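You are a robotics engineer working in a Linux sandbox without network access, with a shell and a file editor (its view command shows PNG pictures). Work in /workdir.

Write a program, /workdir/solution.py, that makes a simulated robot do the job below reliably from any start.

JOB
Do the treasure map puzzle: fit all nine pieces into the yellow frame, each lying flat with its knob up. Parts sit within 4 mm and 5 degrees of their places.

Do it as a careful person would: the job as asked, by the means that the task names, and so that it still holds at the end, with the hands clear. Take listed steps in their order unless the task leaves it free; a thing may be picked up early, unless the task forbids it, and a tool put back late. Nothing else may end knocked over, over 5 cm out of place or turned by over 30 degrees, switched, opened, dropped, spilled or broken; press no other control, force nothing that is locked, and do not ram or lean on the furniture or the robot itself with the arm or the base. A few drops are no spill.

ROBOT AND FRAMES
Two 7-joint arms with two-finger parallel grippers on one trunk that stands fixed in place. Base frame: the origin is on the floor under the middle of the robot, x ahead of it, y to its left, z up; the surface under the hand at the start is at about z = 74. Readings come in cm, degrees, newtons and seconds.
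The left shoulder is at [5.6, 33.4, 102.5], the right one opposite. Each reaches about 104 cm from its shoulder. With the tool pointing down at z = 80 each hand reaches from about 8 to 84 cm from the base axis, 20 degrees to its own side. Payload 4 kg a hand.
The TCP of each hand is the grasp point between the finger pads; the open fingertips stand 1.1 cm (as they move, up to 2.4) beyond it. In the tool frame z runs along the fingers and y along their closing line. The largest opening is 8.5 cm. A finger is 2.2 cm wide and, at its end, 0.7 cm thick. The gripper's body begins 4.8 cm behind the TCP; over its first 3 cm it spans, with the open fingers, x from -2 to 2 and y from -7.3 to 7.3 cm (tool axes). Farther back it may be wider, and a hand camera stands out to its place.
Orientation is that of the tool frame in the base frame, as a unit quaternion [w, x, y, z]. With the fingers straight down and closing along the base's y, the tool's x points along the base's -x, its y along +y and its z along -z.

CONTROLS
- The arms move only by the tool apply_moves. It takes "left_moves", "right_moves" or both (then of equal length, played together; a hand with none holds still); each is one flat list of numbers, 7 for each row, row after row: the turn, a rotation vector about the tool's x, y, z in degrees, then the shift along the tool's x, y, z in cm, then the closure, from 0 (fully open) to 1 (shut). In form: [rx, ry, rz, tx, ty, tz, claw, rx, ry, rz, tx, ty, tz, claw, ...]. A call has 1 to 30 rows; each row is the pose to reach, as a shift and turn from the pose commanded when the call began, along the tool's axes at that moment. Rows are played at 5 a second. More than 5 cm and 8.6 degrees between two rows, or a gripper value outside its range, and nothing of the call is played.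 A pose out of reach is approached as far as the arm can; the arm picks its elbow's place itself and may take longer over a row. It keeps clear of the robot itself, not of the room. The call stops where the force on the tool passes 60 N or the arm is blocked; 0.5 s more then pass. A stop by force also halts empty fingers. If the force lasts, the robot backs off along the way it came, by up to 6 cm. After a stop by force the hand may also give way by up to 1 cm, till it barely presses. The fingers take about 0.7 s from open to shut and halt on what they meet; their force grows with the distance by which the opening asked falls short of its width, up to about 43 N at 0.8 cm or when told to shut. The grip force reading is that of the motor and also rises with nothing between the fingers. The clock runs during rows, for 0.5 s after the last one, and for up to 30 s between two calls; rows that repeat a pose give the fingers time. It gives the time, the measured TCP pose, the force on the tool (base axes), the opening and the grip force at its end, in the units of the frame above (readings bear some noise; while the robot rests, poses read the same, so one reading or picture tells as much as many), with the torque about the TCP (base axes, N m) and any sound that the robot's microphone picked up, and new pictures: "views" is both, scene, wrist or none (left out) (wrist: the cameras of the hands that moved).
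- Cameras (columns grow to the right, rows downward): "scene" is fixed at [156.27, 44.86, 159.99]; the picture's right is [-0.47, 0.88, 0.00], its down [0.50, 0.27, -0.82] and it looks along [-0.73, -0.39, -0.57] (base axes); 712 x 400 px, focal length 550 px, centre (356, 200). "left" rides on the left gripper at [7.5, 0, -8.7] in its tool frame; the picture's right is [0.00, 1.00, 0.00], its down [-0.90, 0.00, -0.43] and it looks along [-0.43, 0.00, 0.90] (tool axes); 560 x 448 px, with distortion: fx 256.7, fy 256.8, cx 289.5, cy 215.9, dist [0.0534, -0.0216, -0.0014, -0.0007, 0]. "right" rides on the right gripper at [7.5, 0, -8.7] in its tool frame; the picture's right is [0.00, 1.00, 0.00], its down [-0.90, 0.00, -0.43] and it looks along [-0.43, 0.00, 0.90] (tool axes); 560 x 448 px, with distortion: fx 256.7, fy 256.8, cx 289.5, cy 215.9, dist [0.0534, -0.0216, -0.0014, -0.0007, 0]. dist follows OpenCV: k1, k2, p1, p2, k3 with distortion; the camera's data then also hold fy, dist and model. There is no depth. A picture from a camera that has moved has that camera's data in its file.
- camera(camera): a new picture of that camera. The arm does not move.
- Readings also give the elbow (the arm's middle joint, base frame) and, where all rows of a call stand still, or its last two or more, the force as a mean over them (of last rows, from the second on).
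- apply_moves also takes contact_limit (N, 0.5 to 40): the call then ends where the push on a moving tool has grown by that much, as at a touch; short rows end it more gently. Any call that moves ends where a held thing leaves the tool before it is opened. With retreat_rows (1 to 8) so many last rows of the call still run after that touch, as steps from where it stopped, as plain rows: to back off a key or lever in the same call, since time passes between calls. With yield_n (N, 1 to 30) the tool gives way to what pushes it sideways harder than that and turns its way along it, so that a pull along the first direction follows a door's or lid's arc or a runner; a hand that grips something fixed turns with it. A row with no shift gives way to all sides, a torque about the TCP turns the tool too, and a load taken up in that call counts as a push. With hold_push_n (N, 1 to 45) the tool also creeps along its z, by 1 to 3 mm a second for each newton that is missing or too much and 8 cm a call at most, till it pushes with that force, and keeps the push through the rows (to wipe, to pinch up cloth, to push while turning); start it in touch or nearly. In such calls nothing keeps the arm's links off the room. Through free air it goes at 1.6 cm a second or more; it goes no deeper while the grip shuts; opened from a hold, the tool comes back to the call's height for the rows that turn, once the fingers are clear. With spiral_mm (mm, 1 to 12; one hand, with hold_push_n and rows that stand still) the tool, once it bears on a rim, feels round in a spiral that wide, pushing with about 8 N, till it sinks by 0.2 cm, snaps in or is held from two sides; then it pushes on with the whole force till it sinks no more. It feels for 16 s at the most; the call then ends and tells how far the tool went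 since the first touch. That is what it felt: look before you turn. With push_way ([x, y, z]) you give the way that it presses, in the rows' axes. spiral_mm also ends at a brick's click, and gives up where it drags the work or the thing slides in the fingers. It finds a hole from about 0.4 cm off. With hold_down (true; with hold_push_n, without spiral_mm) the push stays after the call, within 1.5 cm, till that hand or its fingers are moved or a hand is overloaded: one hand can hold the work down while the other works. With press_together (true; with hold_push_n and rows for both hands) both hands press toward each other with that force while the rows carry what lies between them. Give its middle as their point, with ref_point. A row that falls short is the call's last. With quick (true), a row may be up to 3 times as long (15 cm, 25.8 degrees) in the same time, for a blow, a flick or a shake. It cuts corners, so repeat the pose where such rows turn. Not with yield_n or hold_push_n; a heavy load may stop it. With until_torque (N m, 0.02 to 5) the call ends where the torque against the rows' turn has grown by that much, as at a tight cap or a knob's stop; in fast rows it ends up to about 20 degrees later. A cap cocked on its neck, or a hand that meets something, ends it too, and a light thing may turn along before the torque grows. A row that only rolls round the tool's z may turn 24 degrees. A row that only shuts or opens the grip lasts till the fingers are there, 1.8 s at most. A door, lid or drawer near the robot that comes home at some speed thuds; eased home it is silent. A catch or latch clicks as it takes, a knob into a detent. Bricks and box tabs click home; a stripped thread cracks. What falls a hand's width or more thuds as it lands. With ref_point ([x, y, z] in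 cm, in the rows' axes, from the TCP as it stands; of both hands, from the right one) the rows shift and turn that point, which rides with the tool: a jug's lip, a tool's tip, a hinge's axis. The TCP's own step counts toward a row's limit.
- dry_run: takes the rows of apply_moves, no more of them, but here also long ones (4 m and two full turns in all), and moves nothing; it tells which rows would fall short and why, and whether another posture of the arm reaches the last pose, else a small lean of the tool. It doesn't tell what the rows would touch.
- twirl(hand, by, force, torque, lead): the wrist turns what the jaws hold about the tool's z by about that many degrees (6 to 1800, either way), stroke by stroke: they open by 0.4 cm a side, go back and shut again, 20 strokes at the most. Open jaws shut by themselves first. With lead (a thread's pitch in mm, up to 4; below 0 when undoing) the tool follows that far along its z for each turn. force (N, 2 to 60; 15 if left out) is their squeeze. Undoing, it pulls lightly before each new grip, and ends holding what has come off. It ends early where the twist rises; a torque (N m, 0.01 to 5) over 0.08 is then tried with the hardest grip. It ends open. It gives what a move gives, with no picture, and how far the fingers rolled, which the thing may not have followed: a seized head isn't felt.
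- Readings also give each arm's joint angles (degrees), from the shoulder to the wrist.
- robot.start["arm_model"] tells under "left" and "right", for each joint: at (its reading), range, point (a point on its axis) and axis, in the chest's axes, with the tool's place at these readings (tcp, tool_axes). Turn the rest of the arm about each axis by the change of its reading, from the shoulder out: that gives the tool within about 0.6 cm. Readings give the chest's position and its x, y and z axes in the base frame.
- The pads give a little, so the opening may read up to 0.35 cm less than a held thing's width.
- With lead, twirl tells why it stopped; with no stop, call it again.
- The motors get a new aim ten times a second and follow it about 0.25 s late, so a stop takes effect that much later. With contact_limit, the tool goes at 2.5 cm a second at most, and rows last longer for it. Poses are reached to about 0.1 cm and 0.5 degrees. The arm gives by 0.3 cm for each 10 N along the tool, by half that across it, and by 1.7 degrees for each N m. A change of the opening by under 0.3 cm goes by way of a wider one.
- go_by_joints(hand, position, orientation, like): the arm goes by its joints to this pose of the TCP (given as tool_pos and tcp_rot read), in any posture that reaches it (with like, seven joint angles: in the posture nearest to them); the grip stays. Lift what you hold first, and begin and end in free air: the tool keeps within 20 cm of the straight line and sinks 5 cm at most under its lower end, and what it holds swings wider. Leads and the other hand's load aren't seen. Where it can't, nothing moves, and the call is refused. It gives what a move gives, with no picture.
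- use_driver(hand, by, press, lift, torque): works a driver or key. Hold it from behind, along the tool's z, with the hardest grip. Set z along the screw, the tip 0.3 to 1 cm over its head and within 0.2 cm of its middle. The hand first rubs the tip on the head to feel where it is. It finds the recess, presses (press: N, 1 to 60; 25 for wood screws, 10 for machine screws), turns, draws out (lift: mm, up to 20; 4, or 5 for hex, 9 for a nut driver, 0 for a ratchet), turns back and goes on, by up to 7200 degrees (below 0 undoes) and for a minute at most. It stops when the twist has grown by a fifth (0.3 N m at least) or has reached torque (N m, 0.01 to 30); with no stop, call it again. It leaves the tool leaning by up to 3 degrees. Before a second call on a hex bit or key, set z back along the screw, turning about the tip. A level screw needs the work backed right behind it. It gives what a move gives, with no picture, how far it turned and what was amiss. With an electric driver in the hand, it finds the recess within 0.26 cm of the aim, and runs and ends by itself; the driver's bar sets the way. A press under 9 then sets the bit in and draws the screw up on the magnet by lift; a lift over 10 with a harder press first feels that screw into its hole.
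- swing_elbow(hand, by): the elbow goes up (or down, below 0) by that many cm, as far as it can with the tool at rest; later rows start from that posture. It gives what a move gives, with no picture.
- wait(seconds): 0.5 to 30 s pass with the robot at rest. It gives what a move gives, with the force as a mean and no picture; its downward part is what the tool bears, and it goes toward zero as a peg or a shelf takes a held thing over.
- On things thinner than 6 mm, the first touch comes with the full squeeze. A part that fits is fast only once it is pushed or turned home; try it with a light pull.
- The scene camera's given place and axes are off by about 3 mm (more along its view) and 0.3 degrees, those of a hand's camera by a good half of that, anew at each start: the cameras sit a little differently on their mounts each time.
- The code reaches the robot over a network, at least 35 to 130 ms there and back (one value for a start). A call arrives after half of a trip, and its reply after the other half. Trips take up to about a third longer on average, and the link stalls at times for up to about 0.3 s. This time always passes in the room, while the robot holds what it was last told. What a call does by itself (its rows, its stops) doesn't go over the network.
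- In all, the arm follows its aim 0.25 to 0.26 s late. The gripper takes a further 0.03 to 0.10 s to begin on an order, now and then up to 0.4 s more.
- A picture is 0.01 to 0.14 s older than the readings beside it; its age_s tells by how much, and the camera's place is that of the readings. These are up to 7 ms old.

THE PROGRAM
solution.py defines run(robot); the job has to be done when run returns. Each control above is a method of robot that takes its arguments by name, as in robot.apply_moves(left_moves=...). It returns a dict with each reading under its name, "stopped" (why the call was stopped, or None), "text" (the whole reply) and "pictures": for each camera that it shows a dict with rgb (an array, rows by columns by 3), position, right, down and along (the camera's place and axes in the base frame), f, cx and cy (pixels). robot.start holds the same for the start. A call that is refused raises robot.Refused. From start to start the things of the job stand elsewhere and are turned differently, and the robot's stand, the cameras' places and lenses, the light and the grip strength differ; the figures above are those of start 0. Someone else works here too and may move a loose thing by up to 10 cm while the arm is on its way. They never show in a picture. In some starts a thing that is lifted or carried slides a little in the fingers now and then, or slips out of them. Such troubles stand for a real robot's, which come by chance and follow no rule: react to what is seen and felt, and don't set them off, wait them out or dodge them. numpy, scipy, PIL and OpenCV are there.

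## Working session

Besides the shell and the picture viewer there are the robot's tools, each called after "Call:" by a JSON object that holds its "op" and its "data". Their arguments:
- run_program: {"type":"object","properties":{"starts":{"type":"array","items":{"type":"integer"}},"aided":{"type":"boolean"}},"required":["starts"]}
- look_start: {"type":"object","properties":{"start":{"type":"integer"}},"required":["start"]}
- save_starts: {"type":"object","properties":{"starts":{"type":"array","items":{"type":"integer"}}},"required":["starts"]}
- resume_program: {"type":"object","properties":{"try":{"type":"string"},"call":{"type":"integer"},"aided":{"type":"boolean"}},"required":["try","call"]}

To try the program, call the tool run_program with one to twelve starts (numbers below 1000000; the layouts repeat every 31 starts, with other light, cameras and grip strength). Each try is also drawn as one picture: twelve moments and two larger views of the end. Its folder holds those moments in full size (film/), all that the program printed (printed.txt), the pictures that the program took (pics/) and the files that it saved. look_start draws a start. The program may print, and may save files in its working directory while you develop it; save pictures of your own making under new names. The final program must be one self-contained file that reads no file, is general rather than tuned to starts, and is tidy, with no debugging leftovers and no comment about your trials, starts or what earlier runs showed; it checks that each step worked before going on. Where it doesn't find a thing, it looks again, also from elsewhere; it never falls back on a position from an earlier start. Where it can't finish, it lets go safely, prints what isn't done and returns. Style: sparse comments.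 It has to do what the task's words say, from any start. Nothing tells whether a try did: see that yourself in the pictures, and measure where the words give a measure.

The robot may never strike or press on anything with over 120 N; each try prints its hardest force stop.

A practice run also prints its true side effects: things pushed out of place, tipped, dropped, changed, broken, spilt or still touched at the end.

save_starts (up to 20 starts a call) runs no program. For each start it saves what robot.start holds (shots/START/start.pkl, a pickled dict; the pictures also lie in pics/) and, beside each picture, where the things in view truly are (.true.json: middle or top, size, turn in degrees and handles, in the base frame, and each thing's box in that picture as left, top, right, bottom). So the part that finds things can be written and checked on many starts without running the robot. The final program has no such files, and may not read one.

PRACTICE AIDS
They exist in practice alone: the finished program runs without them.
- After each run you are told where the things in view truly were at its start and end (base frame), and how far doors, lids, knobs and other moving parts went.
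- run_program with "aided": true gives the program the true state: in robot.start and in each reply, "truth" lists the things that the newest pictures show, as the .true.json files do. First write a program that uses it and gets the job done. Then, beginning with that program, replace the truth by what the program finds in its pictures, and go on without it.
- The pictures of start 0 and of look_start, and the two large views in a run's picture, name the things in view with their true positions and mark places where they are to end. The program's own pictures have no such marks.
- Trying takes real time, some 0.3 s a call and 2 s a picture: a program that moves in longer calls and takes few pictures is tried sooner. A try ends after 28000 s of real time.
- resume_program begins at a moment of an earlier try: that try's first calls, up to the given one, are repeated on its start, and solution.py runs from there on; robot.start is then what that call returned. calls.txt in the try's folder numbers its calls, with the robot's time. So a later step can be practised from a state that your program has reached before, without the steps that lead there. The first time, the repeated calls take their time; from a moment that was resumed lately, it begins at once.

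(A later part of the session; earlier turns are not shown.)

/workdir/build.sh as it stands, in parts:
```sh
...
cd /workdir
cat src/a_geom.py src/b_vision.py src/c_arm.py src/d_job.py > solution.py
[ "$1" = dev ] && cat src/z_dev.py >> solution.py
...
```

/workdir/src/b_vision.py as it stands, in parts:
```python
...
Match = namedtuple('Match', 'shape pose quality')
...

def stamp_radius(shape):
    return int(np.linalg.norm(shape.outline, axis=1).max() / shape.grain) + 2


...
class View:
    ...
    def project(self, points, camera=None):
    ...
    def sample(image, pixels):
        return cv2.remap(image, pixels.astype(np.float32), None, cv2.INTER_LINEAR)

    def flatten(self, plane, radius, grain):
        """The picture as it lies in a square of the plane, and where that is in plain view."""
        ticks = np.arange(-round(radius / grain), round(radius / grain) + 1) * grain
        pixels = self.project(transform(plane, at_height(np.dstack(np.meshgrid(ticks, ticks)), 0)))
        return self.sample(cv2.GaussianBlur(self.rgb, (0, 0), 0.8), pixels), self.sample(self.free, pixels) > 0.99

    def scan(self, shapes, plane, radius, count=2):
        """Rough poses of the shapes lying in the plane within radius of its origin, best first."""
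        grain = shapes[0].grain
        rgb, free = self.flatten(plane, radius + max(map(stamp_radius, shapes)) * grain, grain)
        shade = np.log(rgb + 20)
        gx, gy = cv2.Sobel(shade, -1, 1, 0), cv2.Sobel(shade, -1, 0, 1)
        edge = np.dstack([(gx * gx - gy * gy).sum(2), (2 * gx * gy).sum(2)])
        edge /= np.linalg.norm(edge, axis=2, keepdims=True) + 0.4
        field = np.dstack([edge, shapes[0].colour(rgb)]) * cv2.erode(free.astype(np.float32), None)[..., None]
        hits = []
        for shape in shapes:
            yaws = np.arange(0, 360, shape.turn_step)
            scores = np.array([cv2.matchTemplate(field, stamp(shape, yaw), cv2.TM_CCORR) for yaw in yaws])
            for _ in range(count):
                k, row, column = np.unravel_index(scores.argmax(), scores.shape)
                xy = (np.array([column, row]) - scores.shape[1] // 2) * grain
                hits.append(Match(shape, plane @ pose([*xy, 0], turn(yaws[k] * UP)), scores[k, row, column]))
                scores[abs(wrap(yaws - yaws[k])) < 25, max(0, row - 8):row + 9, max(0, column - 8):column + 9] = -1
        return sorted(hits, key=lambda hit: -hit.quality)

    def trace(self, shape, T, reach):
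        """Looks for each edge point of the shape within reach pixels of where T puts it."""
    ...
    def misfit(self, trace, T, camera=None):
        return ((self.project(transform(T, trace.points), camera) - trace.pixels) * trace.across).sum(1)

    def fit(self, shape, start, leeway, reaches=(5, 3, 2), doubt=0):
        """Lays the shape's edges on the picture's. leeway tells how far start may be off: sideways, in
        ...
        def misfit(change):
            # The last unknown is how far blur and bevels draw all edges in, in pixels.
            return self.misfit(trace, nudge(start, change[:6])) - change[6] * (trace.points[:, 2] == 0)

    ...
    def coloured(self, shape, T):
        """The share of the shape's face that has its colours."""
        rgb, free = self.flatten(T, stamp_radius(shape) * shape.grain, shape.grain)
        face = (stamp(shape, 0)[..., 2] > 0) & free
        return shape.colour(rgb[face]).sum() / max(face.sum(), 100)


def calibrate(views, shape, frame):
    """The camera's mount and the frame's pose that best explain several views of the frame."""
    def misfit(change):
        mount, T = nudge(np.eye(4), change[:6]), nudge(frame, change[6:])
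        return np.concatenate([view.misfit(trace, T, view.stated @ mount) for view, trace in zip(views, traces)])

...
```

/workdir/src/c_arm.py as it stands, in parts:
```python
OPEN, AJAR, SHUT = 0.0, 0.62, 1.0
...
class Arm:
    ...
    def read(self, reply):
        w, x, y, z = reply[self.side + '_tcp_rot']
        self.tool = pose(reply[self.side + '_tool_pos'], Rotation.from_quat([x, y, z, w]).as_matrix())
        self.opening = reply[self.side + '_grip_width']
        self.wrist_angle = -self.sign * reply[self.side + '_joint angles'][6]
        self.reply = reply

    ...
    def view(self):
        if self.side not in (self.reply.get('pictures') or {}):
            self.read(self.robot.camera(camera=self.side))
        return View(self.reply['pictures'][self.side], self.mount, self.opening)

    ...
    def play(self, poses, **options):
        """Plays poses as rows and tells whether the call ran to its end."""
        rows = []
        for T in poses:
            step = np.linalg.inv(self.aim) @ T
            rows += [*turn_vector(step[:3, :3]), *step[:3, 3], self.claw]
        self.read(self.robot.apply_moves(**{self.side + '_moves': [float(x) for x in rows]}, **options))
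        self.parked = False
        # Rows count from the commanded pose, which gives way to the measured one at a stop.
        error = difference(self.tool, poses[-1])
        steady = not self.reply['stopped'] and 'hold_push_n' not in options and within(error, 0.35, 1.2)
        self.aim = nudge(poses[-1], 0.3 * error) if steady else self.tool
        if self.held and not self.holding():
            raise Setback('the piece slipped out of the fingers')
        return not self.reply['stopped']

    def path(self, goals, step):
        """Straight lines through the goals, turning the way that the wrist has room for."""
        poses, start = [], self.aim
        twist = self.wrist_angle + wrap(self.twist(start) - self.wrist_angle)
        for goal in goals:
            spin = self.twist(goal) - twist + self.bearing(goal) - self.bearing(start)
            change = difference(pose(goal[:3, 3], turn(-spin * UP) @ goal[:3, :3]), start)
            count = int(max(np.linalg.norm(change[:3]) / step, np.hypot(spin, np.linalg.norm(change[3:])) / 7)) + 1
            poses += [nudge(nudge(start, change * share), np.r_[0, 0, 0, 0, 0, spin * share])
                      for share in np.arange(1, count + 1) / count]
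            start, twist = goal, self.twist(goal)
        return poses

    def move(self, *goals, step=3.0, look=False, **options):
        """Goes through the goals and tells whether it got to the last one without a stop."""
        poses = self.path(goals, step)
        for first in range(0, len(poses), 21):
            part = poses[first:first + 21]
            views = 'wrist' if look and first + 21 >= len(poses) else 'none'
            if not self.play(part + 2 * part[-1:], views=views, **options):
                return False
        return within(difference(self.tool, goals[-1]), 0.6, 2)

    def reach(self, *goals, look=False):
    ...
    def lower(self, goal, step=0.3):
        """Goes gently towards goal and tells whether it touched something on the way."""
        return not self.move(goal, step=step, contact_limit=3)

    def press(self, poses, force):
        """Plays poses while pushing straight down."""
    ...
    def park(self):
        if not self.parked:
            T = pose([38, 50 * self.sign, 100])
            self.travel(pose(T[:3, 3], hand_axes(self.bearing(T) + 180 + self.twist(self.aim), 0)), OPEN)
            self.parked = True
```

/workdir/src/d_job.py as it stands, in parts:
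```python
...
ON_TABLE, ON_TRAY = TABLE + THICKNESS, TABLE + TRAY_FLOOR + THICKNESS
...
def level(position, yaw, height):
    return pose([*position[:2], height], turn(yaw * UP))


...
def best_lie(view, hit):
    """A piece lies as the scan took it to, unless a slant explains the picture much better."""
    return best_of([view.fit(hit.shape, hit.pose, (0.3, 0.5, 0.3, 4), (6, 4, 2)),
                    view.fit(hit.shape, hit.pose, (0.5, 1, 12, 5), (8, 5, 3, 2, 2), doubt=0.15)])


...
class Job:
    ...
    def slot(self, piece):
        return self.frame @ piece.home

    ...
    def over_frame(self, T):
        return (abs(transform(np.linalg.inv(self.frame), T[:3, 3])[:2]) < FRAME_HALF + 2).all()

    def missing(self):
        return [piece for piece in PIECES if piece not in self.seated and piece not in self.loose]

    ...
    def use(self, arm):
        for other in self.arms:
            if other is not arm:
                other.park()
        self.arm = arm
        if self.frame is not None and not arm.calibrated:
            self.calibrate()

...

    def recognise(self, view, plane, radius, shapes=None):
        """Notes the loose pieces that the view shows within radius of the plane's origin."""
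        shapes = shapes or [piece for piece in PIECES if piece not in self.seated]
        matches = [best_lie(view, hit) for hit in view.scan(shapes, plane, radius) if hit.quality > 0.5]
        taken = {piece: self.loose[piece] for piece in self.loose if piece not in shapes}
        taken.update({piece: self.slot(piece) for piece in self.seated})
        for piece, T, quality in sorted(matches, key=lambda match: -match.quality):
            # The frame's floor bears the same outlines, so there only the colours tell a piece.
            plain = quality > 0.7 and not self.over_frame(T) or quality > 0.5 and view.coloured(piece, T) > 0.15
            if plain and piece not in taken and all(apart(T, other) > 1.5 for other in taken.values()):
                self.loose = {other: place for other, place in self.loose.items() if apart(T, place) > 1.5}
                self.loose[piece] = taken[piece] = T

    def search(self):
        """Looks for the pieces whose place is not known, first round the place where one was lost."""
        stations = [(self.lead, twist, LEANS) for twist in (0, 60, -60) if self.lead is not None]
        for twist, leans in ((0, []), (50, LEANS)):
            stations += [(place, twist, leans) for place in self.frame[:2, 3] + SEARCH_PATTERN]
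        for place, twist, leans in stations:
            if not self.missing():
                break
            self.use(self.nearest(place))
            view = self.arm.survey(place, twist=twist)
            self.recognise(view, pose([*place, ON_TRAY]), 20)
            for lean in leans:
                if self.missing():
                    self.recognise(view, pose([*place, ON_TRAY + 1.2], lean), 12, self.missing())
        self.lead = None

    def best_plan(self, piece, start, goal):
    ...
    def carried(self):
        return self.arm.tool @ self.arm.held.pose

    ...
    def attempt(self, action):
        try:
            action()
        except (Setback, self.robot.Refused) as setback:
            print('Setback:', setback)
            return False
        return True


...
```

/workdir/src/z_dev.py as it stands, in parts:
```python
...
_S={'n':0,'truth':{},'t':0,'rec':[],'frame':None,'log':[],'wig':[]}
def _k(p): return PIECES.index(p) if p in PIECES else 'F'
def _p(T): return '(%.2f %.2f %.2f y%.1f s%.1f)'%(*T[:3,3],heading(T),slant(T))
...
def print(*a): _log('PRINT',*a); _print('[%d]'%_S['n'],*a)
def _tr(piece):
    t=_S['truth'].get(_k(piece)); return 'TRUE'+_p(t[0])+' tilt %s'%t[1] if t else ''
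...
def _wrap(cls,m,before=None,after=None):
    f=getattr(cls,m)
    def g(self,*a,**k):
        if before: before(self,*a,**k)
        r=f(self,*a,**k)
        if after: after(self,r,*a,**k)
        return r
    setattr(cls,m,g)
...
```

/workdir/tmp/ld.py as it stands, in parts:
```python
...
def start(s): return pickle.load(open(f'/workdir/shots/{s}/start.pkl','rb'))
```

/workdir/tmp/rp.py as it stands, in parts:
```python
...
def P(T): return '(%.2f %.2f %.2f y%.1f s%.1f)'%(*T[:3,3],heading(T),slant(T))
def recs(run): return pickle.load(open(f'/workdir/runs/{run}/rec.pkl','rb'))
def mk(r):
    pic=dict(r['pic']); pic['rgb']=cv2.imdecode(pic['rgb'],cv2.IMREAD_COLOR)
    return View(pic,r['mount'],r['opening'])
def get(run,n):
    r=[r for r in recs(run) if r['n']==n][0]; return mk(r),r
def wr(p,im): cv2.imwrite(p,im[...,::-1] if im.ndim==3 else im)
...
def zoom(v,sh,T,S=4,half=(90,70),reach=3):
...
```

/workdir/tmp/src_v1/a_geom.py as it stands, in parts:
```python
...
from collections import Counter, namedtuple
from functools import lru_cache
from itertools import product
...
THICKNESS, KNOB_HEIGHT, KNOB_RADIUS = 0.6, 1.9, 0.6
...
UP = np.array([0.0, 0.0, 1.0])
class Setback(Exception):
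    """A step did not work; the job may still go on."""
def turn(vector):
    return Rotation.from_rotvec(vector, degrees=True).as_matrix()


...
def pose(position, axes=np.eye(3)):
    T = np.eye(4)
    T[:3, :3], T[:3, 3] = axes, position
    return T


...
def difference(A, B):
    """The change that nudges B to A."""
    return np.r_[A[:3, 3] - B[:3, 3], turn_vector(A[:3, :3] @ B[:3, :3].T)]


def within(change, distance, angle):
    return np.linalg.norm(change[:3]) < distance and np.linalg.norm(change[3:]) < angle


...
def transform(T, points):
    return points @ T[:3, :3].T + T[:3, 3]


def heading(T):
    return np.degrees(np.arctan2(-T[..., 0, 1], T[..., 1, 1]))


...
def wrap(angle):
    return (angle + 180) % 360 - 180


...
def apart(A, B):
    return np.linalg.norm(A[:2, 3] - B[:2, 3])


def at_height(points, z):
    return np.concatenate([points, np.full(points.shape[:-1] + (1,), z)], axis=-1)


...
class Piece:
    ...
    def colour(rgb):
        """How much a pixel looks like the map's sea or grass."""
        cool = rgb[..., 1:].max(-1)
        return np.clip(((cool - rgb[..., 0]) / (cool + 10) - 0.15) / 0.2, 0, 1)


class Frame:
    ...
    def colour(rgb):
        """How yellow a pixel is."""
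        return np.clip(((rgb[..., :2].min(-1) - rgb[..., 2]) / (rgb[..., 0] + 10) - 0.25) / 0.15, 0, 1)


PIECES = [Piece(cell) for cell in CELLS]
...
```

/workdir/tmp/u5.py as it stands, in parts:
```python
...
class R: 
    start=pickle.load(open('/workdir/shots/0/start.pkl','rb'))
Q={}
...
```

```bash
cd /workdir && grep -n "picked" runs/009_start4/log.txt | sed 's/grip err.*j /j /' ; sed -n 38,50p runs/009_start4/calls.txt | cut -c1-400; echo; sed -n 38,43p runs/009_start2/calls.txt | cut -c1-400; ls runs/009_start4/film
```

```text
19:[21 80s]    picked w 1.15 (60.60 -52.19 75.40 y-180.0 s0.0) j [123.4, -60.0, 120.2, 104.1, 85.2, 46.0, -65.1]
32:[33 107s]    picked w 1.18 (59.59 -61.07 75.40 y133.8 s0.0) j [129.9, -57.3, 132.0, 93.0, 75.8, 52.5, -93.0]
61:[54 171s]    picked w 1.21 (50.82 17.78 75.40 y-167.0 s0.0) j [-18.6, 50.6, -33.1, 99.2, 0.6, 38.9, 97.0]
75:[66 198s]    picked w 1.21 (61.02 -2.30 75.40 y-122.6 s0.0) j [22.6, 52.2, -6.1, 79.8, -15.7, 33.9, 53.7]
89:[78 225s]    picked w 1.16 (60.56 7.28 75.40 y53.2 s0.0) j [61.0, 67.2, 53.7, 67.8, -26.2, 63.0, -82.1]
102:[89 251s]    picked w 1.18 (50.76 6.89 75.40 y-146.6 s0.0) j [-2.4, 50.1, -27.8, 96.5, -6.9, 34.9, 91.3]
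116:[103 287s]    picked w 1.16 (60.57 -40.76 75.40 y-65.0 s0.0) j [120.9, -89.7, 83.5, 100.3, 89.1, 76.4, -1.1]
130:[115 313s]    picked w 1.18 (51.23 -3.11 75.40 y93.1 s0.0) j [163.2, -92.0, 80.8, 93.6, 82.5, 81.1, 26.5]
144:[130 348s]    picked w 1.16 (49.82 -47.15 75.40 y12.1 s0.0) j [106.4, -95.7, 76.2, 106.2, 81.8, 87.5, 29.4]
38 119.6 s apply_moves
39 120.8 s apply_moves
40 122.2 s apply_moves
41 125.0 s apply_moves
42 125.8 s apply_moves
43 129.5 s apply_moves
44 133.2 s apply_moves
45 136.7 s apply_moves
46 142.8 s apply_moves
47 147.8 s apply_moves
48 151.2 s apply_moves
49 154.8 s apply_moves
50 158.3 s apply_moves

38 111.1 s apply_moves
39 114.7 s apply_moves
40 118.0 s apply_moves
41 119.5 s apply_moves
42 122.9 s apply_moves
43 127.3 s apply_moves
00_0s.png
01_16s.png
02_35s.png
03_62s.png
04_85s.png
05_114s.png
06_137s.png
07_179s.png
08_214s.png
09_265s.png
10_315s.png
11_372s.png
```

```bash
cd /workdir/tmp && cat > v1.py <<'EOF'
from rp import *
ims=[]
for n in (16,80,83,84,85,88):
    v,r=get('009_start1',n); T=pose([56.42,-13.8,74.62],turn(24*UP))
    ims.append(zoom(v,PIECES[0],T,S=3,half=(80,60)))
    m=v.fit(PIECES[0],T,(.3,.1,.3,2)); hits=v.scan([PIECES[0]],T,1.6)
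    print(n,r['side'],round(m.quality,2),P(m.pose),'col %.2f'%v.coloured(PIECES[0],m.pose),[(round(float(h.quality),2),P(h.pose)) for h in hits])
wr('a.jpg',np.vstack([np.hstack(ims[:3]),np.hstack(ims[3:])]))
EOF
python3 v1.py
```

```text
16 left 0.85 (56.29 -13.99 74.63 y23.9 s0.0) col 0.61 [(0.92, '(56.32 -14.06 74.62 y24.0 s0.0)'), (0.59, '(56.14 -14.15 74.62 y-156.0 s0.0)')]
80 left 0.66 (56.29 -13.78 74.61 y24.0 s0.0) col 0.64 [(0.52, '(56.42 -13.80 74.62 y24.0 s0.0)'), (0.4, '(54.90 -13.82 74.62 y-21.0 s0.0)')]
83 right 0.66 (56.48 -13.75 74.61 y23.7 s0.0) col 0.53 [(0.68, '(56.60 -13.72 74.62 y24.0 s0.0)'), (0.56, '(56.24 -13.88 74.62 y-161.0 s0.0)')]
84 right 0.73 (56.44 -13.71 74.61 y24.1 s0.0) col 0.33 [(0.69, '(56.34 -13.62 74.62 y24.0 s0.0)'), (0.52, '(56.32 -14.06 74.62 y-156.0 s0.0)')]
85 right 0.68 (56.36 -13.70 74.60 y23.9 s0.0) col 0.70 [(0.51, '(56.34 -13.62 74.62 y24.0 s0.0)'), (0.44, '(57.09 -14.81 74.62 y-176.0 s0.0)')]
88 right 0.66 (56.49 -13.75 74.61 y23.8 s0.0) col 0.53 [(0.68, '(56.60 -13.72 74.62 y24.0 s0.0)'), (0.57, '(56.24 -13.88 74.62 y-161.0 s0.0)')]
```

View /workdir/tmp/a.jpg

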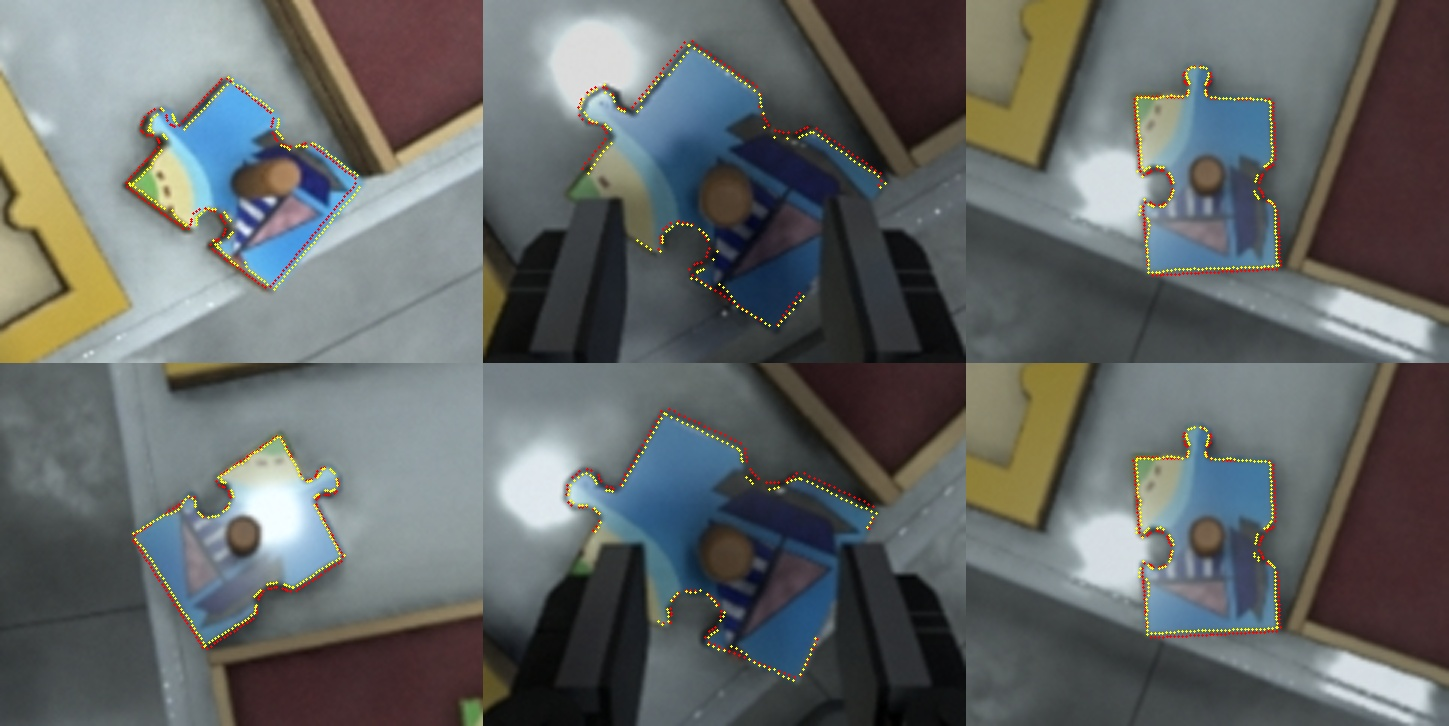

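```bash
cd /workdir/tmp && python3 - <<'EOF'
import pickle,numpy as np
np.set_printoptions(precision=0,suppress=True,linewidth=200)
for s in range(31):
    d=pickle.load(open(f'/workdir/shots/{s}/start.pkl','rb'))
    print(s,np.array(d['left_tool_pos']),np.array(d['left_joint angles']),np.array(d['right_tool_pos']),np.array(d['right_joint angles']))
np.set_printoptions(precision=2)
print(d['arm_model']['right'])
EOF
for s in 1 2 3 4 9 19; do echo $s; grep -E "picked|PIECE" ../runs/009_start$s/log.txt | awk '/PIECE/{side=$6} /picked/{sub(/.* j /,""); print "  ",side,$0}' | head -12; done
```

```text
0 [ 49.  31. 101.] [-41.  36. -74.  90.  35.  81. 144.] [ 53. -13. 102.] [  2.  34. -39.  72.  21.  81. 141.]
1 [ 49.  23. 104.] [-26.  35. -70.  82.  32.  86. 138.] [ 51. -20. 102.] [-14.  31. -51.  82.  24.  78. 142.]
2 [ 50.  22. 105.] [-14.  26. -46.  81.  19.  81. 149.] [ 50. -29. 103.] [-34.  32. -66.  84.  30.  82. 148.]
3 [38. 68. 98.] [ -49.   26.   -3.   86.    1.   68. -134.] [ 44. -13. 104.] [  2.  21. -37.  85.  13.  78. 141.]
4 [ 45.   7. 106.] [ 23.  24. -17.  74.   7.  83. 141.] [ 41. -36. 108.] [114. -38.  75.  96.  36.  94. 141.]
5 [ 47.  27. 105.] [-32.  27. -62.  87.  24.  81. 148.] [ 52. -14. 103.] [ -0.  33. -40.  73.  20.  81. 142.]
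6 [ 48.  26. 105.] [-23.  24. -49.  86.  18.  79. 153.] [ 44. -13. 106.] [  1.  21. -38.  82.  13.  81. 140.]
7 [ 48.  26. 108.] [-14.  18. -31.  82.   9.  83. 162.] [ 50. -21. 103.] [-18.  31. -55.  81.  25.  81. 143.]
8 [ 44.  14. 106.] [  1.  19. -35.  85.  11.  80. 144.] [ 50. -22. 106.] [-23.  32. -64.  78.  28.  87. 141.]
9 [ 54.  26. 101.] [-18.  32. -46.  80.  23.  77. 152.] [ 50. -22. 102.] [-23.  33. -62.  84.  29.  80. 140.]
10 [52. 14. 99.] [  5.  32. -29.  78.  16.  74. 145.] [ 44. -32. 105.] [-51.  37. -91.  92.  38.  89. 138.]
11 [ 47.  27. 108.] [138. -44.  80.  85.  44. 100. 129.] [ 52. -16. 102.] [ -6.  32. -45.  76.  22.  80. 142.]
12 [50. 21. 98.] [-24.  41. -71.  88.  40.  79. 130.] [ 51. -19. 100.] [-13.  32. -49.  83.  24.  76. 142.]
13 [ 51.  18. 105.] [ -6.  28. -39.  76.  17.  82. 148.] [ 52. -36. 102.] [-43.  39. -72.  83.  37.  84. 151.]
14 [ 51.  17. 104.] [ -4.  29. -38.  76.  18.  82. 147.] [ 51. -19. 100.] [-14.  32. -51.  84.  25.  76. 141.]
15 [ 51.  19. 104.] [-12.  29. -47.  78.  21.  81. 145.] [ 52. -31.  99.] [-32.  35. -60.  86.  31.  77. 150.]
16 [50. 20. 98.] [-16.  33. -53.  87.  27.  74. 140.] [ 41. -20. 108.] [-28.  18. -63.  89.  16.  83. 144.]
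17 [ 49.  23. 104.] [-26.  35. -70.  82.  33.  85. 137.] [ 51. -18.  98.] [ -9.  33. -45.  84.  24.  73. 141.]
18 [ 51.  19. 100.] [ -9.  30. -43.  83.  21.  74. 145.] [ 49. -24. 100.] [-25.  30. -58.  90.  26.  74. 144.]
19 [ 51.  20. 105.] [ -6.  26. -36.  77.  15.  82. 151.] [ 51. -20. 100.] [-14.  32. -50.  84.  25.  76. 142.]
20 [ 50.  22. 106.] [-14.  26. -46.  78.  18.  83. 149.] [ 44. -12. 108.] [  7.  20. -32.  78.  11.  84. 141.]
21 [ 50.  21. 103.] [-10.  26. -39.  82.  16.  78. 150.] [ 48. -26. 101.] [-26.  27. -54.  91.  22.  74. 149.]
22 [ 49.  39. 103.] [  17.   20.   36.   89.  -12.   75. -159.] [ 45.  -9. 108.] [ 16.  22. -23.  76.   8.  84. 142.]
23 [ 50.  22. 101.] [-10.  25. -35.  86.  14.  74. 153.] [ 50. -20. 104.] [-13.  29. -48.  80.  22.  80. 145.]
24 [ 52.  16. 102.] [ -3.  31. -40.  77.  20.  79. 144.] [ 48. -25. 101.] [-32.  34. -70.  89.  32.  79. 140.]
25 [ 47.  27. 108.] [ -8.  16. -23.  82.   6.  83. 165.] [ 52. -14. 102.] [  1.  32. -38.  74.  19.  80. 143.]
26 [ 51.  20. 100.] [-10.  30. -42.  84.  20.  74. 146.] [ 50. -21. 106.] [-16.  28. -51.  78.  22.  84. 146.]
27 [ 51.  19. 102.] [ -7.  28. -38.  81.  18.  77. 148.] [ 44. -15. 105.] [ -3.  20. -40.  86.  13.  79. 142.]
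28 [ 47.  27. 106.] [-31.  24. -58.  86.  21.  82. 152.] [ 51. -18. 100.] [-10.  32. -47.  82.  23.  75. 142.]
29 [ 43.  17. 106.] [ -4.  17. -37.  88.  10.  79. 146.] [ 47. -28. 108.] [-40.  32. -79.  84.  31.  89. 142.]
30 [ 41.  20. 108.] [-34.  26. -80.  89.  26.  86. 132.] [ 52. -16.  99.] [ -3.  33. -40.  80.  21.  75. 142.]
{'at': [-3.42, 32.74, -40.32, 79.91, 21.24, 75.0, 142.15], 'range': [[-175.0, 175.0], [-126.0, 126.0], [-175.0, 175.0], [2.0, 145.0], [-175.0, 175.0], [-117.0, 117.0], [-175.0, 175.0]], 'point': [[6.0, -33.0, -12.84], [5.97, -33.54, 0.0], [17.29, -34.85, 17.7], [28.33, -35.02, 35.61], [43.91, -22.17, 30.44], [51.98, -15.88, 27.7], [51.97, -15.86, 10.96]], 'axis': [[0.0, 0.0, 1.0], [0.0596, 0.9982, 0.0], [-0.5399, 0.0323, -0.8411], [-0.4978, 0.7936, 0.3499], [-0.7628, -0.5926, 0.2587], [-0.6134, 0.7897, 0.0], [-0.0001, -0.0001, 1.0]], 'slides': [False, False, False, False, False, False, False], 'tcp': [51.97, -15.86, -3.25], 'tool_axes': [[-1.0, 0.0002, -0.0001], [0.0002, 1.0, 0.0001], [0.0001, 0.0001, -1.0]]}
1
   right [9.7, 53.6, 21.6, 79.3, -4.1, 35.1, -44.9]
   right [19.2, 57.0, 36.8, 78.8, -12.3, 54.6, -92.7]
   right [31.6, 70.6, -22.1, 41.6, 27.8, 46.1, -13.9]
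   left [6.2, 50.8, -1.6, 82.7, 19.5, 30.0, -41.8]
   left [12.5, 52.8, 15.1, 79.3, 10.9, 43.5, -80.8]
   right [-14.1, 56.3, -40.4, 89.5, 19.2, 41.2, 63.1]
   right [27.8, 65.2, -25.8, 56.8, 14.7, 39.3, 25.1]
   right [35.2, 60.0, 32.6, 68.1, -9.5, 58.8, -90.2]
   left [19.7, 61.9, 36.3, 65.0, -14.3, 66.8, -104.7]
2
   right [-6.1, 53.0, 4.7, 77.5, 10.2, 31.9, -34.5]
   right [-44.4, 52.6, -38.9, 95.7, 22.0, 32.2, 49.8]
   left [43.2, 59.3, 23.7, 66.0, -2.1, 49.6, -67.9]
   left [-24.2, 58.5, -36.3, 80.9, 9.1, 40.7, 70.2]
   left [-1.9, 71.8, -30.3, 39.4, 9.3, 76.2, 99.7]
   left [3.4, 55.8, -25.5, 77.6, 2.7, 44.3, 72.7]
   left [18.0, 42.5, 1.5, 102.9, -9.8, 15.0, 14.1]
   right [-22.0, 60.0, -19.4, 64.5, -3.2, 52.3, 79.0]
   right [11.7, 64.8, 50.9, 69.4, -27.8, 64.8, -86.7]
3
   right [13.3, 58.2, 20.8, 67.7, -9.1, 39.5, -30.3]
   right [-21.8, 54.6, -24.9, 80.0, 3.0, 39.7, 64.2]
   left [-21.8, 55.9, -36.5, 84.8, 56.1, 36.3, -45.1]
   left [0.0, 58.8, -25.5, 73.0, 56.9, 41.4, -71.0]
   left [16.0, 52.1, -9.7, 83.4, 44.6, 49.5, -110.4]
   right [-4.3, 53.6, 16.3, 77.9, -25.1, 31.2, 18.1]
   right [-24.0, 51.2, -11.2, 83.4, -16.2, 40.5, 83.3]
   right [32.9, 64.1, 3.1, 53.0, -23.5, 44.1, 47.9]
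   left [18.3, 66.7, -15.4, 49.5, 43.5, 60.1, -85.0]
   left [22.1, 60.1, -4.2, 63.1, 32.2, 64.1, -112.6]
4
   right [123.4, -60.0, 120.2, 104.1, 85.2, 46.0, -65.1]
   right [129.9, -57.3, 132.0, 93.0, 75.8, 52.5, -93.0]
   left [-18.6, 50.6, -33.1, 99.2, 0.6, 38.9, 97.0]
   left [22.6, 52.2, -6.1, 79.8, -15.7, 33.9, 53.7]
   left [61.0, 67.2, 53.7, 67.8, -26.2, 63.0, -82.1]
   left [-2.4, 50.1, -27.8, 96.5, -6.9, 34.9, 91.3]
   right [120.9, -89.7, 83.5, 100.3, 89.1, 76.4, -1.1]
   right [163.2, -92.0, 80.8, 93.6, 82.5, 81.1, 26.5]
   right [106.4, -95.7, 76.2, 106.2, 81.8, 87.5, 29.4]
9
   right [-28.2, 61.3, -22.7, 62.9, 2.7, 48.6, 61.4]
   right [-20.0, 49.0, -24.4, 93.8, 1.2, 30.3, 61.3]
   right [27.9, 65.8, -3.1, 49.6, -7.0, 40.8, 22.3]
   left [17.9, 50.5, 27.5, 92.2, -7.5, 28.3, -47.4]
   left [4.0, 46.0, -12.5, 96.5, 2.9, 19.7, 22.0]
   right [14.6, 54.0, 26.1, 79.8, -23.8, 32.5, -6.5]
   right [24.4, 68.1, 56.0, 65.0, -33.1, 73.6, -98.2]
   left [-16.7, 60.5, -16.3, 64.8, -8.7, 67.8, 121.1]
   left [10.2, 55.0, 13.4, 73.4, -37.5, 43.6, 70.2]
   left [3.7, 58.0, -4.7, 68.0, -25.4, 56.5, 103.7]
19
   right [-1.8, 51.7, 11.3, 81.2, 0.4, 29.3, -27.6]
   right [15.7, 45.7, 21.1, 98.7, 1.2, 24.7, -51.9]
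   right [24.5, 63.3, -11.2, 54.6, 13.9, 42.9, -8.1]
   right [23.6, 72.9, -26.0, 37.2, 16.0, 50.2, 23.4]
   left [-11.7, 65.7, -19.2, 52.9, -8.6, 62.5, 94.0]
   left [10.7, 48.8, -6.6, 88.5, -18.8, 29.8, 59.6]
   right [-11.1, 50.9, -5.1, 82.9, -5.9, 27.4, 24.2]
   right [-37.3, 47.9, -15.0, 92.6, -7.2, 26.7, 52.1]
   left [2.0, 44.8, 0.7, 97.5, -31.3, 25.0, 64.3]
   left [2.8, 64.7, -20.1, 58.7, -13.8, 60.4, 100.5]
```

```bash
cd /workdir/tmp && cat > v2.py <<'EOF'
from rp import *
ims=[]
def res(v,sh,T,S=6,half=(50,45)):
    c=np.round(v.project(T[:3,3])).astype(int); x0,y0=c-half
    im=cv2.getRectSubPix(v.rgb.astype(np.uint8),(2*half[0]+1,2*half[1]+1),(float(c[0]),float(c[1]))).astype(float)
    im=cv2.resize(im*min(2,220/np.percentile(im,98)),(600,540),interpolation=cv2.INTER_CUBIC).clip(0,255).astype(np.uint8)
    S=600/(2*half[0]+1)
    t=v.trace(sh,T,2); e=v.misfit(t,T)
    f=lambda p:tuple(np.round((p-(x0,y0)+.5)*S-.5).astype(int))
    for p in v.project(transform(T,sh.edges[t.seen,:3])): cv2.circle(im,f(p),1,(0,0,0),-1)
    for p,x in zip(t.pixels,e): cv2.circle(im,f(p),2,(0,255,0) if abs(x)<.6 else (255,0,0) if x>0 else (255,0,255),-1)
    return im
if __name__=='__main__':
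  for n,half in ((83,(50,45)),(85,(80,72))):
    v,r=get('009_start1',n); T=pose([56.42,-13.8,74.62],turn(24*UP))
    hits=v.scan([PIECES[0]],pose([56.44,-13.7,75.4]),20 if n==83 else 1.6)
    print([(round(float(h.quality),2),P(h.pose)) for h in hits])
    m=best_lie(v,hits[0]); print(round(m.quality,2),P(m.pose)); ims.append(res(v,PIECES[0],m.pose,half=half))
    m=v.fit(PIECES[0],T,(.3,.5,.3,2)); print(round(m.quality,2),P(m.pose)); ims.append(res(v,PIECES[0],m.pose,half=half))
  wr('a.jpg',np.vstack([np.hstack(ims[:2]),np.hstack(ims[2:])]))
EOF
python3 v2.py
```

```text
[(0.77, '(66.24 -23.10 75.40 y-5.0 s0.0)'), (0.74, '(65.84 -22.90 75.40 y175.0 s0.0)')]
0.3 (66.19 -23.07 75.32 y-5.1 s0.0)
0.72 (56.50 -13.74 74.40 y23.7 s0.0)
[(0.45, '(56.44 -13.70 75.40 y25.0 s0.0)'), (0.44, '(57.84 -14.90 75.40 y-0.0 s0.0)')]
0.6 (56.34 -13.70 74.51 y24.1 s1.1)
0.75 (56.34 -13.71 74.44 y24.0 s0.0)
```

View /workdir/tmp/a.jpg

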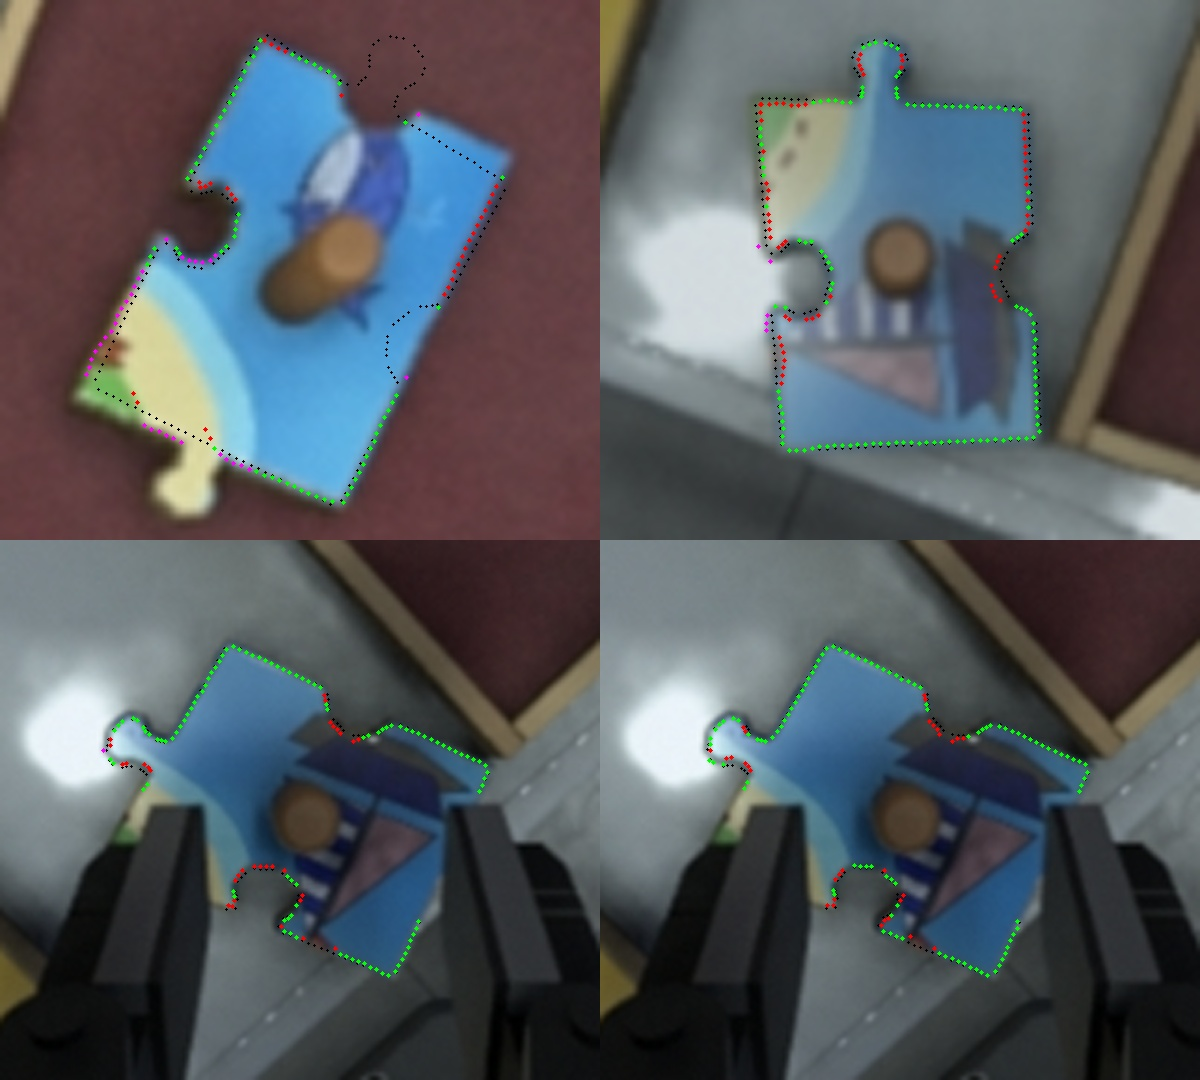

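```bash
cd /workdir && python3 - <<'EOF'
def sub(path, old, new):
    s=open(path).read(); assert s.count(old)==1,(path,old,s.count(old)); open(path,'w').write(s.replace(old,new))
V='src/b_vision.py'; A='src/c_arm.py'; D='src/d_job.py'
sub(V,'''    def scan(self, shapes, plane, radius, count=2):
        """Rough poses of the shapes lying in the plane within radius of its origin, best first."""''',
'''    def onto(self, plane, points):
        """Where the lines of sight through the points meet the plane, in its axes."""
        eye, points = (transform(np.linalg.inv(plane), p) for p in (self.camera[:3, 3], points))
        return (eye + (points - eye) * eye[2] / (eye[2] - points[..., 2:]))[..., :2]

    def scan(self, shapes, plane, radius, count, skip=()):
        """Rough poses of the shapes lying in the plane within radius of its origin, best first."""''')
sub(V,'''            for _ in range(count):
                k, row, column = np.unravel_index(scores.argmax(), scores.shape)
                xy = (np.array([column, row]) - scores.shape[1] // 2) * grain
                hits.append(Match(shape, plane @ pose([*xy, 0], turn(yaws[k] * UP)), scores[k, row, column]))
                scores[abs(wrap(yaws - yaws[k])) < 25, max(0, row - 8):row + 9, max(0, column - 8):column + 9] = -1
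''','''            places = grid(scores.shape[1] // 2, grain)
            for T in skip:
                scores[:, np.linalg.norm(places - self.onto(plane, T[:3, 3]), axis=2) < 1.5] = -1
            for _ in range(count):
                k, row, column = np.unravel_index(scores.argmax(), scores.shape)
                T = plane @ pose([*places[row, column], 0], turn(yaws[k] * UP))
                hits.append(Match(shape, T, scores[k, row, column]))
                scores[abs(wrap(yaws - yaws[k])) < 25, max(0, row - 8):row + 9, max(0, column - 8):column + 9] = -1
''')
sub(V,'''        ticks = np.arange(-round(radius / grain), round(radius / grain) + 1) * grain
        pixels = self.project(transform(plane, at_height(np.dstack(np.meshgrid(ticks, ticks)), 0)))
''','''        pixels = self.project(transform(plane, at_height(grid(round(radius / grain), grain), 0)))
''')
sub(V,'''def stamp_radius(shape):''','''def grid(steps, grain):
    ticks = np.arange(-steps, steps + 1) * grain
    return np.dstack(np.meshgrid(ticks, ticks))


def stamp_radius(shape):''')
sub(D,'''        matches = [best_lie(view, hit) for hit in view.scan(shapes, plane, radius) if hit.quality > 0.5]
        taken = {piece: self.loose[piece] for piece in self.loose if piece not in shapes}
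        taken.update({piece: self.slot(piece) for piece in self.seated})
''','''        taken = {piece: self.loose[piece] for piece in self.loose if piece not in shapes}
        taken.update({piece: self.slot(piece) for piece in self.seated})
        hits = view.scan(shapes, plane, radius, count=3, skip=taken.values())
        matches = [best_lie(view, hit) for hit in hits if hit.quality > 0.35]
''')
sub(D,'''            self.recognise(view, pose([*place, ON_TRAY]), 20)
            for lean in leans:
                if self.missing():
                    self.recognise(view, pose([*place, ON_TRAY + 1.2], lean), 12, self.missing())
''','''            self.recognise(view, pose([*place, ON_TRAY]), 20)
            slanted = [(pose([*place, ON_TRAY + 1.2], lean), 12) for lean in leans]
            for plane, radius in [(pose([*place, ON_TABLE]), 20)] + slanted:
                if self.missing():
                    self.recognise(view, plane, radius, self.missing())
''')
sub(D,'''        self.arm = arm
        if self.frame''','''        self.arm = arm
        arm.untangle()
        if self.frame''')
sub(A,'''        self.wrist_angle = -self.sign * reply[self.side + '_joint angles'][6]
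''','''        self.joints = reply[self.side + '_joint angles']
''')
sub(A,'''        twist = self.wrist_angle + wrap(self.twist(start) - self.wrist_angle)
''','''        wrist = -self.sign * self.joints[6]
        twist = wrist + wrap(self.twist(start) - wrist)
''')
sub(A,'''        """Plays poses as rows and tells whether the call ran to its end."""''','''        """Plays poses as rows and tells whether the tool got to the last one without a stop."""''')
sub(A,'''        return not self.reply['stopped']

''','''        return not self.reply['stopped'] and within(error, 0.6, 1.5)

''')
sub(A,'''        return within(difference(self.tool, goals[-1]), 0.6, 2)
''','''        return True
''')
sub(A,'''        return not self.move(goal, step=step, contact_limit=3)
''','''        self.move(goal, step=step, contact_limit=3)
        return bool(self.reply['stopped'])
''')
sub(A,"T = pose([38, 50 * self.sign, 100])","T = pose([42, 54 * self.sign, 100])")
s=open(A).read()
s+='''
    def untangle(self):
        """A shoulder that is bent over backwards has little room to turn; this brings it round."""
        if self.joints[1] < 0:
            self.park()
            x, y, z, w = Rotation.from_matrix(self.aim[:3, :3]).as_quat().tolist()
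            like = [0, 20, 0, 90, 0, 70, -self.sign * float(self.twist(self.aim))]
            with suppress(self.robot.Refused):
                self.read(self.robot.go_by_joints(
                    hand=self.side, position=self.aim[:3, 3].tolist(), orientation=[w, x, y, z], like=like))
            self.aim = self.tool
'''
open(A,'w').write(s)
sub('src/a_geom.py',"from functools import","from contextlib import suppress\nfrom functools import")
EOF
./build.sh dev; grep -n "def play" -A 19 src/c_arm.py
cd tmp && cat > u6.py <<'EOF'
from rp import *
class R: 
    start=pickle.load(open('/workdir/shots/0/start.pkl','rb'))
for run in sys.argv[1:]:
    for r in recs(run):
        if r['by']!='search': continue
        v=mk(r); j=Job(R); j.frame=r['frame']; j.seated={PIECES[k] for k in r['seated']}
        d=v.camera[:3,2]+0.2*-v.camera[:3,1]; place=(v.camera[:3,3]+d*(75.4-v.camera[2,3])/d[2])[:2]
        t=time.time()
        j.recognise(v,pose([*place,ON_TRAY]),20); a=set(j.loose)
        if j.missing(): j.recognise(v,pose([*place,ON_TABLE]),20,j.missing())
        out=[]
        for p,T in j.loose.items():
            k=PIECES.index(p); tr=r['truth'].get(k)
            ok=tr is not None and apart(tr[0],T)<.8 and abs(wrap(heading(T)-heading(tr[0])))<4
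            out.append('%d%s%s'%(k,'' if p in a else '*','' if ok else ' WRONG'+P(T)+(P(tr[0]) if tr else '')))
        print(run,r['n'],'%.1fs'%(time.time()-t),out)
EOF
python3 u6.py 009_start1 009_start9 009_start2 009_start4
```

```text
999 solution.py
72:    def play(self, poses, **options):
73-        """Plays poses as rows and tells whether the tool got to the last one without a stop."""
74-        rows = []
75-        for T in poses:
76-            step = np.linalg.inv(self.aim) @ T
77-            rows += [*turn_vector(step[:3, :3]), *step[:3, 3], self.claw]
78-        self.read(self.robot.apply_moves(**{self.side + '_moves': [float(x) for x in rows]}, **options))
79-        self.parked = False
80-        # Rows count from the commanded pose, which gives way to the measured one at a stop.
81-        error = difference(self.tool, poses[-1])
82-        steady = not self.reply['stopped'] and 'hold_push_n' not in options and within(error, 0.35, 1.2)
83-        self.aim = nudge(poses[-1], 0.3 * error) if steady else self.tool
84-        if self.held and not self.holding():
85-            raise Setback('the piece slipped out of the fingers')
86-        return not self.reply['stopped'] and within(error, 0.6, 1.5)
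87-
88-    def path(self, goals, step):
89-        """Straight lines through the goals, turning the way that the wrist has room for."""
90-        poses, start = [], self.aim
91-        wrist = -self.sign * self.joints[6]
009_start1 9 6.4s ['6', '3', '4', '0*']
009_start1 15 5.5s ['7', '8', '2', '5', '1']
009_start1 16 6.7s ['1', '0']
009_start1 83 2.9s ['6', '0*']
009_start1 84 2.5s ['6', '0']
009_start1 88 2.9s ['6', '0*']
009_start1 89 2.4s ['6', '0']
009_start1 90 2.4s ['6', '0']
009_start1 91 2.7s ['6', '0*']
009_start1 93 2.3s ['8', '2']
009_start1 94 3.2s ['0*']
009_start1 95 2.9s ['8']
009_start1 97 3.1s []
009_start1 98 2.7s ['6']
009_start1 100 2.2s ['2', '8']
009_start1 102 2.5s ['6', '0*']
009_start1 104 2.2s ['2', '8']
009_start1 106 2.6s ['6', '0*']
009_start1 108 2.2s ['2', '8']
009_start1 109 2.6s ['2']
009_start1 110 2.4s ['8']
009_start1 112 2.9s []
009_start1 113 2.6s ['6']
009_start1 115 2.1s ['8', '2']
009_start1 117 2.1s ['6', '0']
009_start1 158 0.4s ['8']
009_start9 8 5.0s ['3', '6', '0', '4']
009_start9 14 4.6s ['2', '8', '5', '1', '7']
009_start9 53 3.2s ['8', '5', '7']
009_start2 8 5.0s ['6', '3', '0', '4']
009_start2 14 4.6s ['7', '8', '2', '5', '1']
009_start2 44 3.8s ['2', '5', '1', '8']
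009_start4 10 5.6s ['6', '3', '4', '0']
009_start4 16 5.2s ['7', '5', '2', '8', '1', '0* WRONG(77.42 17.37 74.70 y-78.4 s0.0)(49.88 -47.02 75.37 y12.0 s0.0)']
009_start4 45 4.0s ['7', '5', '8', '2']
009_start4 50 4.2s ['5', '7', '8']
```

```bash
cd /workdir/tmp && cat > u7.py <<'EOF'
from rp import *
import os
def knob(v,T):
    pts=np.array([[[x,y,z] for x,y in ((0,0),(.25,0),(-.25,0),(0,.25),(0,-.25))] for z in (0.7,1.1,1.5,1.9)])
    rgb=v.sample(v.rgb,v.project(transform(T,pts)))
    return np.median(rgb[...,0]/(rgb[...,1]+1)),np.median(rgb[...,0]/(rgb[...,2]+1)),np.median(rgb[...,0])
A=[];B=[]
for run in sorted(os.listdir('/workdir/runs')):
    if not os.path.exists(f'/workdir/runs/{run}/rec.pkl') or run<'008': continue
    for r in recs(run):
        if r['by'] not in ('search','pick'): continue
        v=mk(r)
        best={}
        for k,T,q in r['fits']:
            if k!='F' and q>best.get(k,(0,))[0]: best[k]=(q,T)
        for k,(q,T) in best.items():
            tr=r['truth'].get(k)
            if q>.5 and tr and apart(tr[0],T)<.8 and abs(wrap(heading(T)-heading(tr[0])))<4: A.append((q,*knob(v,T),v.coloured(PIECES[k],T)))
A=np.array(A); print(len(A)); print(np.percentile(A,[0,1,5,25,50,75,95,100],axis=0))
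v,r=get('009_start4',16); 
for h in v.scan([PIECES[0]],pose([77,15,ON_TABLE]),5,3):
    m=best_lie(v,h); print(round(float(h.quality),2),round(m.quality,2),P(m.pose),knob(v,m.pose),v.coloured(PIECES[0],m.pose))
EOF
python3 u7.py
```

```text
181
[[  0.52   1.07   1.19  33.45   0.13]
 [  0.66   1.12   1.26  34.46   0.23]
 [  0.74   1.15   1.39  49.34   0.34]
 [  0.85   1.22   1.57  79.53   0.47]
 [  0.89   1.27   1.71 102.06   0.55]
 [  0.92   1.31   1.84 119.06   0.67]
 [  0.95   1.37   2.03 136.6    0.77]
 [  0.96   1.45   2.3  155.59   0.82]]
0.46 0.3 (78.14 18.27 74.53 y13.3 s0.0) (np.float32(0.63409007), np.float32(0.92260957), np.float32(44.660156)) 0.749169415084894
0.44 0.49 (77.55 17.42 74.51 y-77.0 s0.0) (np.float32(0.60219157), np.float32(0.9012064), np.float32(44.02588)) 0.7454354273129816
0.41 0.19 (77.67 17.69 74.42 y104.8 s0.0) (np.float32(0.60684544), np.float32(0.9138466), np.float32(43.870117)) 0.7553769704457876
```

```bash
cd /workdir && python3 - <<'EOF'
def sub(path, old, new):
    s=open(path).read(); assert s.count(old)==1,(path,old,s.count(old)); open(path,'w').write(s.replace(old,new))
V='src/b_vision.py'; D='src/d_job.py'
sub(V,'''        return shape.colour(rgb[face]).sum() / max(face.sum(), 100)
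''','''        return shape.colour(rgb[face]).sum() / max(face.sum(), 100)

    def knobbed(self, T):
        """Whether the picture is brown where a piece at T has its knob."""
        points = np.vstack([at_height(grid(1, 0.2), z) for z in np.linspace(0.7, KNOB_HEIGHT, 4)])
        red, green, blue = np.median(self.sample(self.rgb, self.project(transform(T, points))), axis=(0, 1))
        return red > green and red > 1.1 * blue
''')
sub(D,'''        for piece, T, quality in sorted(matches, key=lambda match: -match.quality):
            # The frame's floor bears the same outlines, so there only the colours tell a piece.
            plain = quality > 0.7 and not self.over_frame(T) or quality > 0.5 and view.coloured(piece, T) > 0.15
            if plain and piece not in taken and all(apart(T, other) > 1.5 for other in taken.values()):
''','''        for match in sorted(matches, key=lambda match: -match.quality):
            piece, T = match.shape, match.pose
            vacant = piece not in taken and all(apart(T, other) > 1.5 for other in taken.values())
            if vacant and self.is_piece(view, match):
''')
sub(D,'''    def recognise(self, view''','''    def is_piece(self, view, match):
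        """Glare can wash the colours out, but on the frame only they tell a piece from its printed outline."""
        piece, T, quality = match
        if quality < 0.5 or not view.knobbed(T):
            return False
        return view.coloured(piece, T) > 0.15 or (quality > 0.7 and not self.over_frame(T))

    def recognise(self, view''')
EOF
cat > src/z_drop.py <<'EOF'


# ---- development test: lets go of pieces on the way, to exercise the recovery ----
_rng=np.random.default_rng(); _DROPPED=Counter()
_carry=Job.carry
def _dropping(j,goal,look=False):
    a=j.arm; p=a.held.piece
    if look and not _DROPPED[p] and _rng.random()<.75:
        _DROPPED[p]+=1
        start=j.carried(); u=_rng.uniform(.35,1) 
        xy=start[:2,3]+(goal[:2,3]-start[:2,3])*u+_rng.normal(0,1,2)
        _carry(j,level(xy,heading(start)+u*wrap(heading(goal)-heading(start))*0,ON_TRAY))
        a.claw=AJAR; h=a.held; a.held=None; a.play(4*[a.aim]); a.claw=SHUT; a.held=h._replace(origin=j.arm.tool@h.pose); a.opening=0
        print('DROP',_k(p),'at',xy,'in frame',transform(np.linalg.inv(j.frame),np.r_[xy,75.4])[:2]); _S['drop']=p
        raise Setback('test drop')
    return _carry(j,goal,look)
Job.carry=_dropping
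def _after(j,r):
    p=_S.pop('drop',None)
    if p is not None: print('  found',_p(j.loose[p]) if p in j.loose else None,_tr(p))
_wrap(Job,'search',after=_after)
EOF
cat > build.sh <<'EOF'
#!/bin/bash
cd /workdir
cat src/a_geom.py src/b_vision.py src/c_arm.py src/d_job.py > solution.py
[ -n "$1" ] && cat src/z_dev.py >> solution.py
[ -n "$2" ] && cat src/z_$2.py >> solution.py
python3 -c "exec(open('/workdir/solution.py').read())" && wc -l solution.py
EOF
(cd tmp && python3 u6.py 009_start4 009_start9) ; ./build.sh dev
```

```text
009_start4 10 5.9s ['6', '3', '4', '0']
009_start4 16 5.3s ['7', '5', '2', '8', '1']
009_start4 45 4.1s ['7', '5', '8', '2']
009_start4 50 4.6s ['5', '7', '8']
009_start9 8 5.8s ['3', '6', '0', '4']
009_start9 14 5.4s ['2', '8', '5', '1', '7']
009_start9 53 3.7s ['8', '5', '7']
1012 solution.py
```

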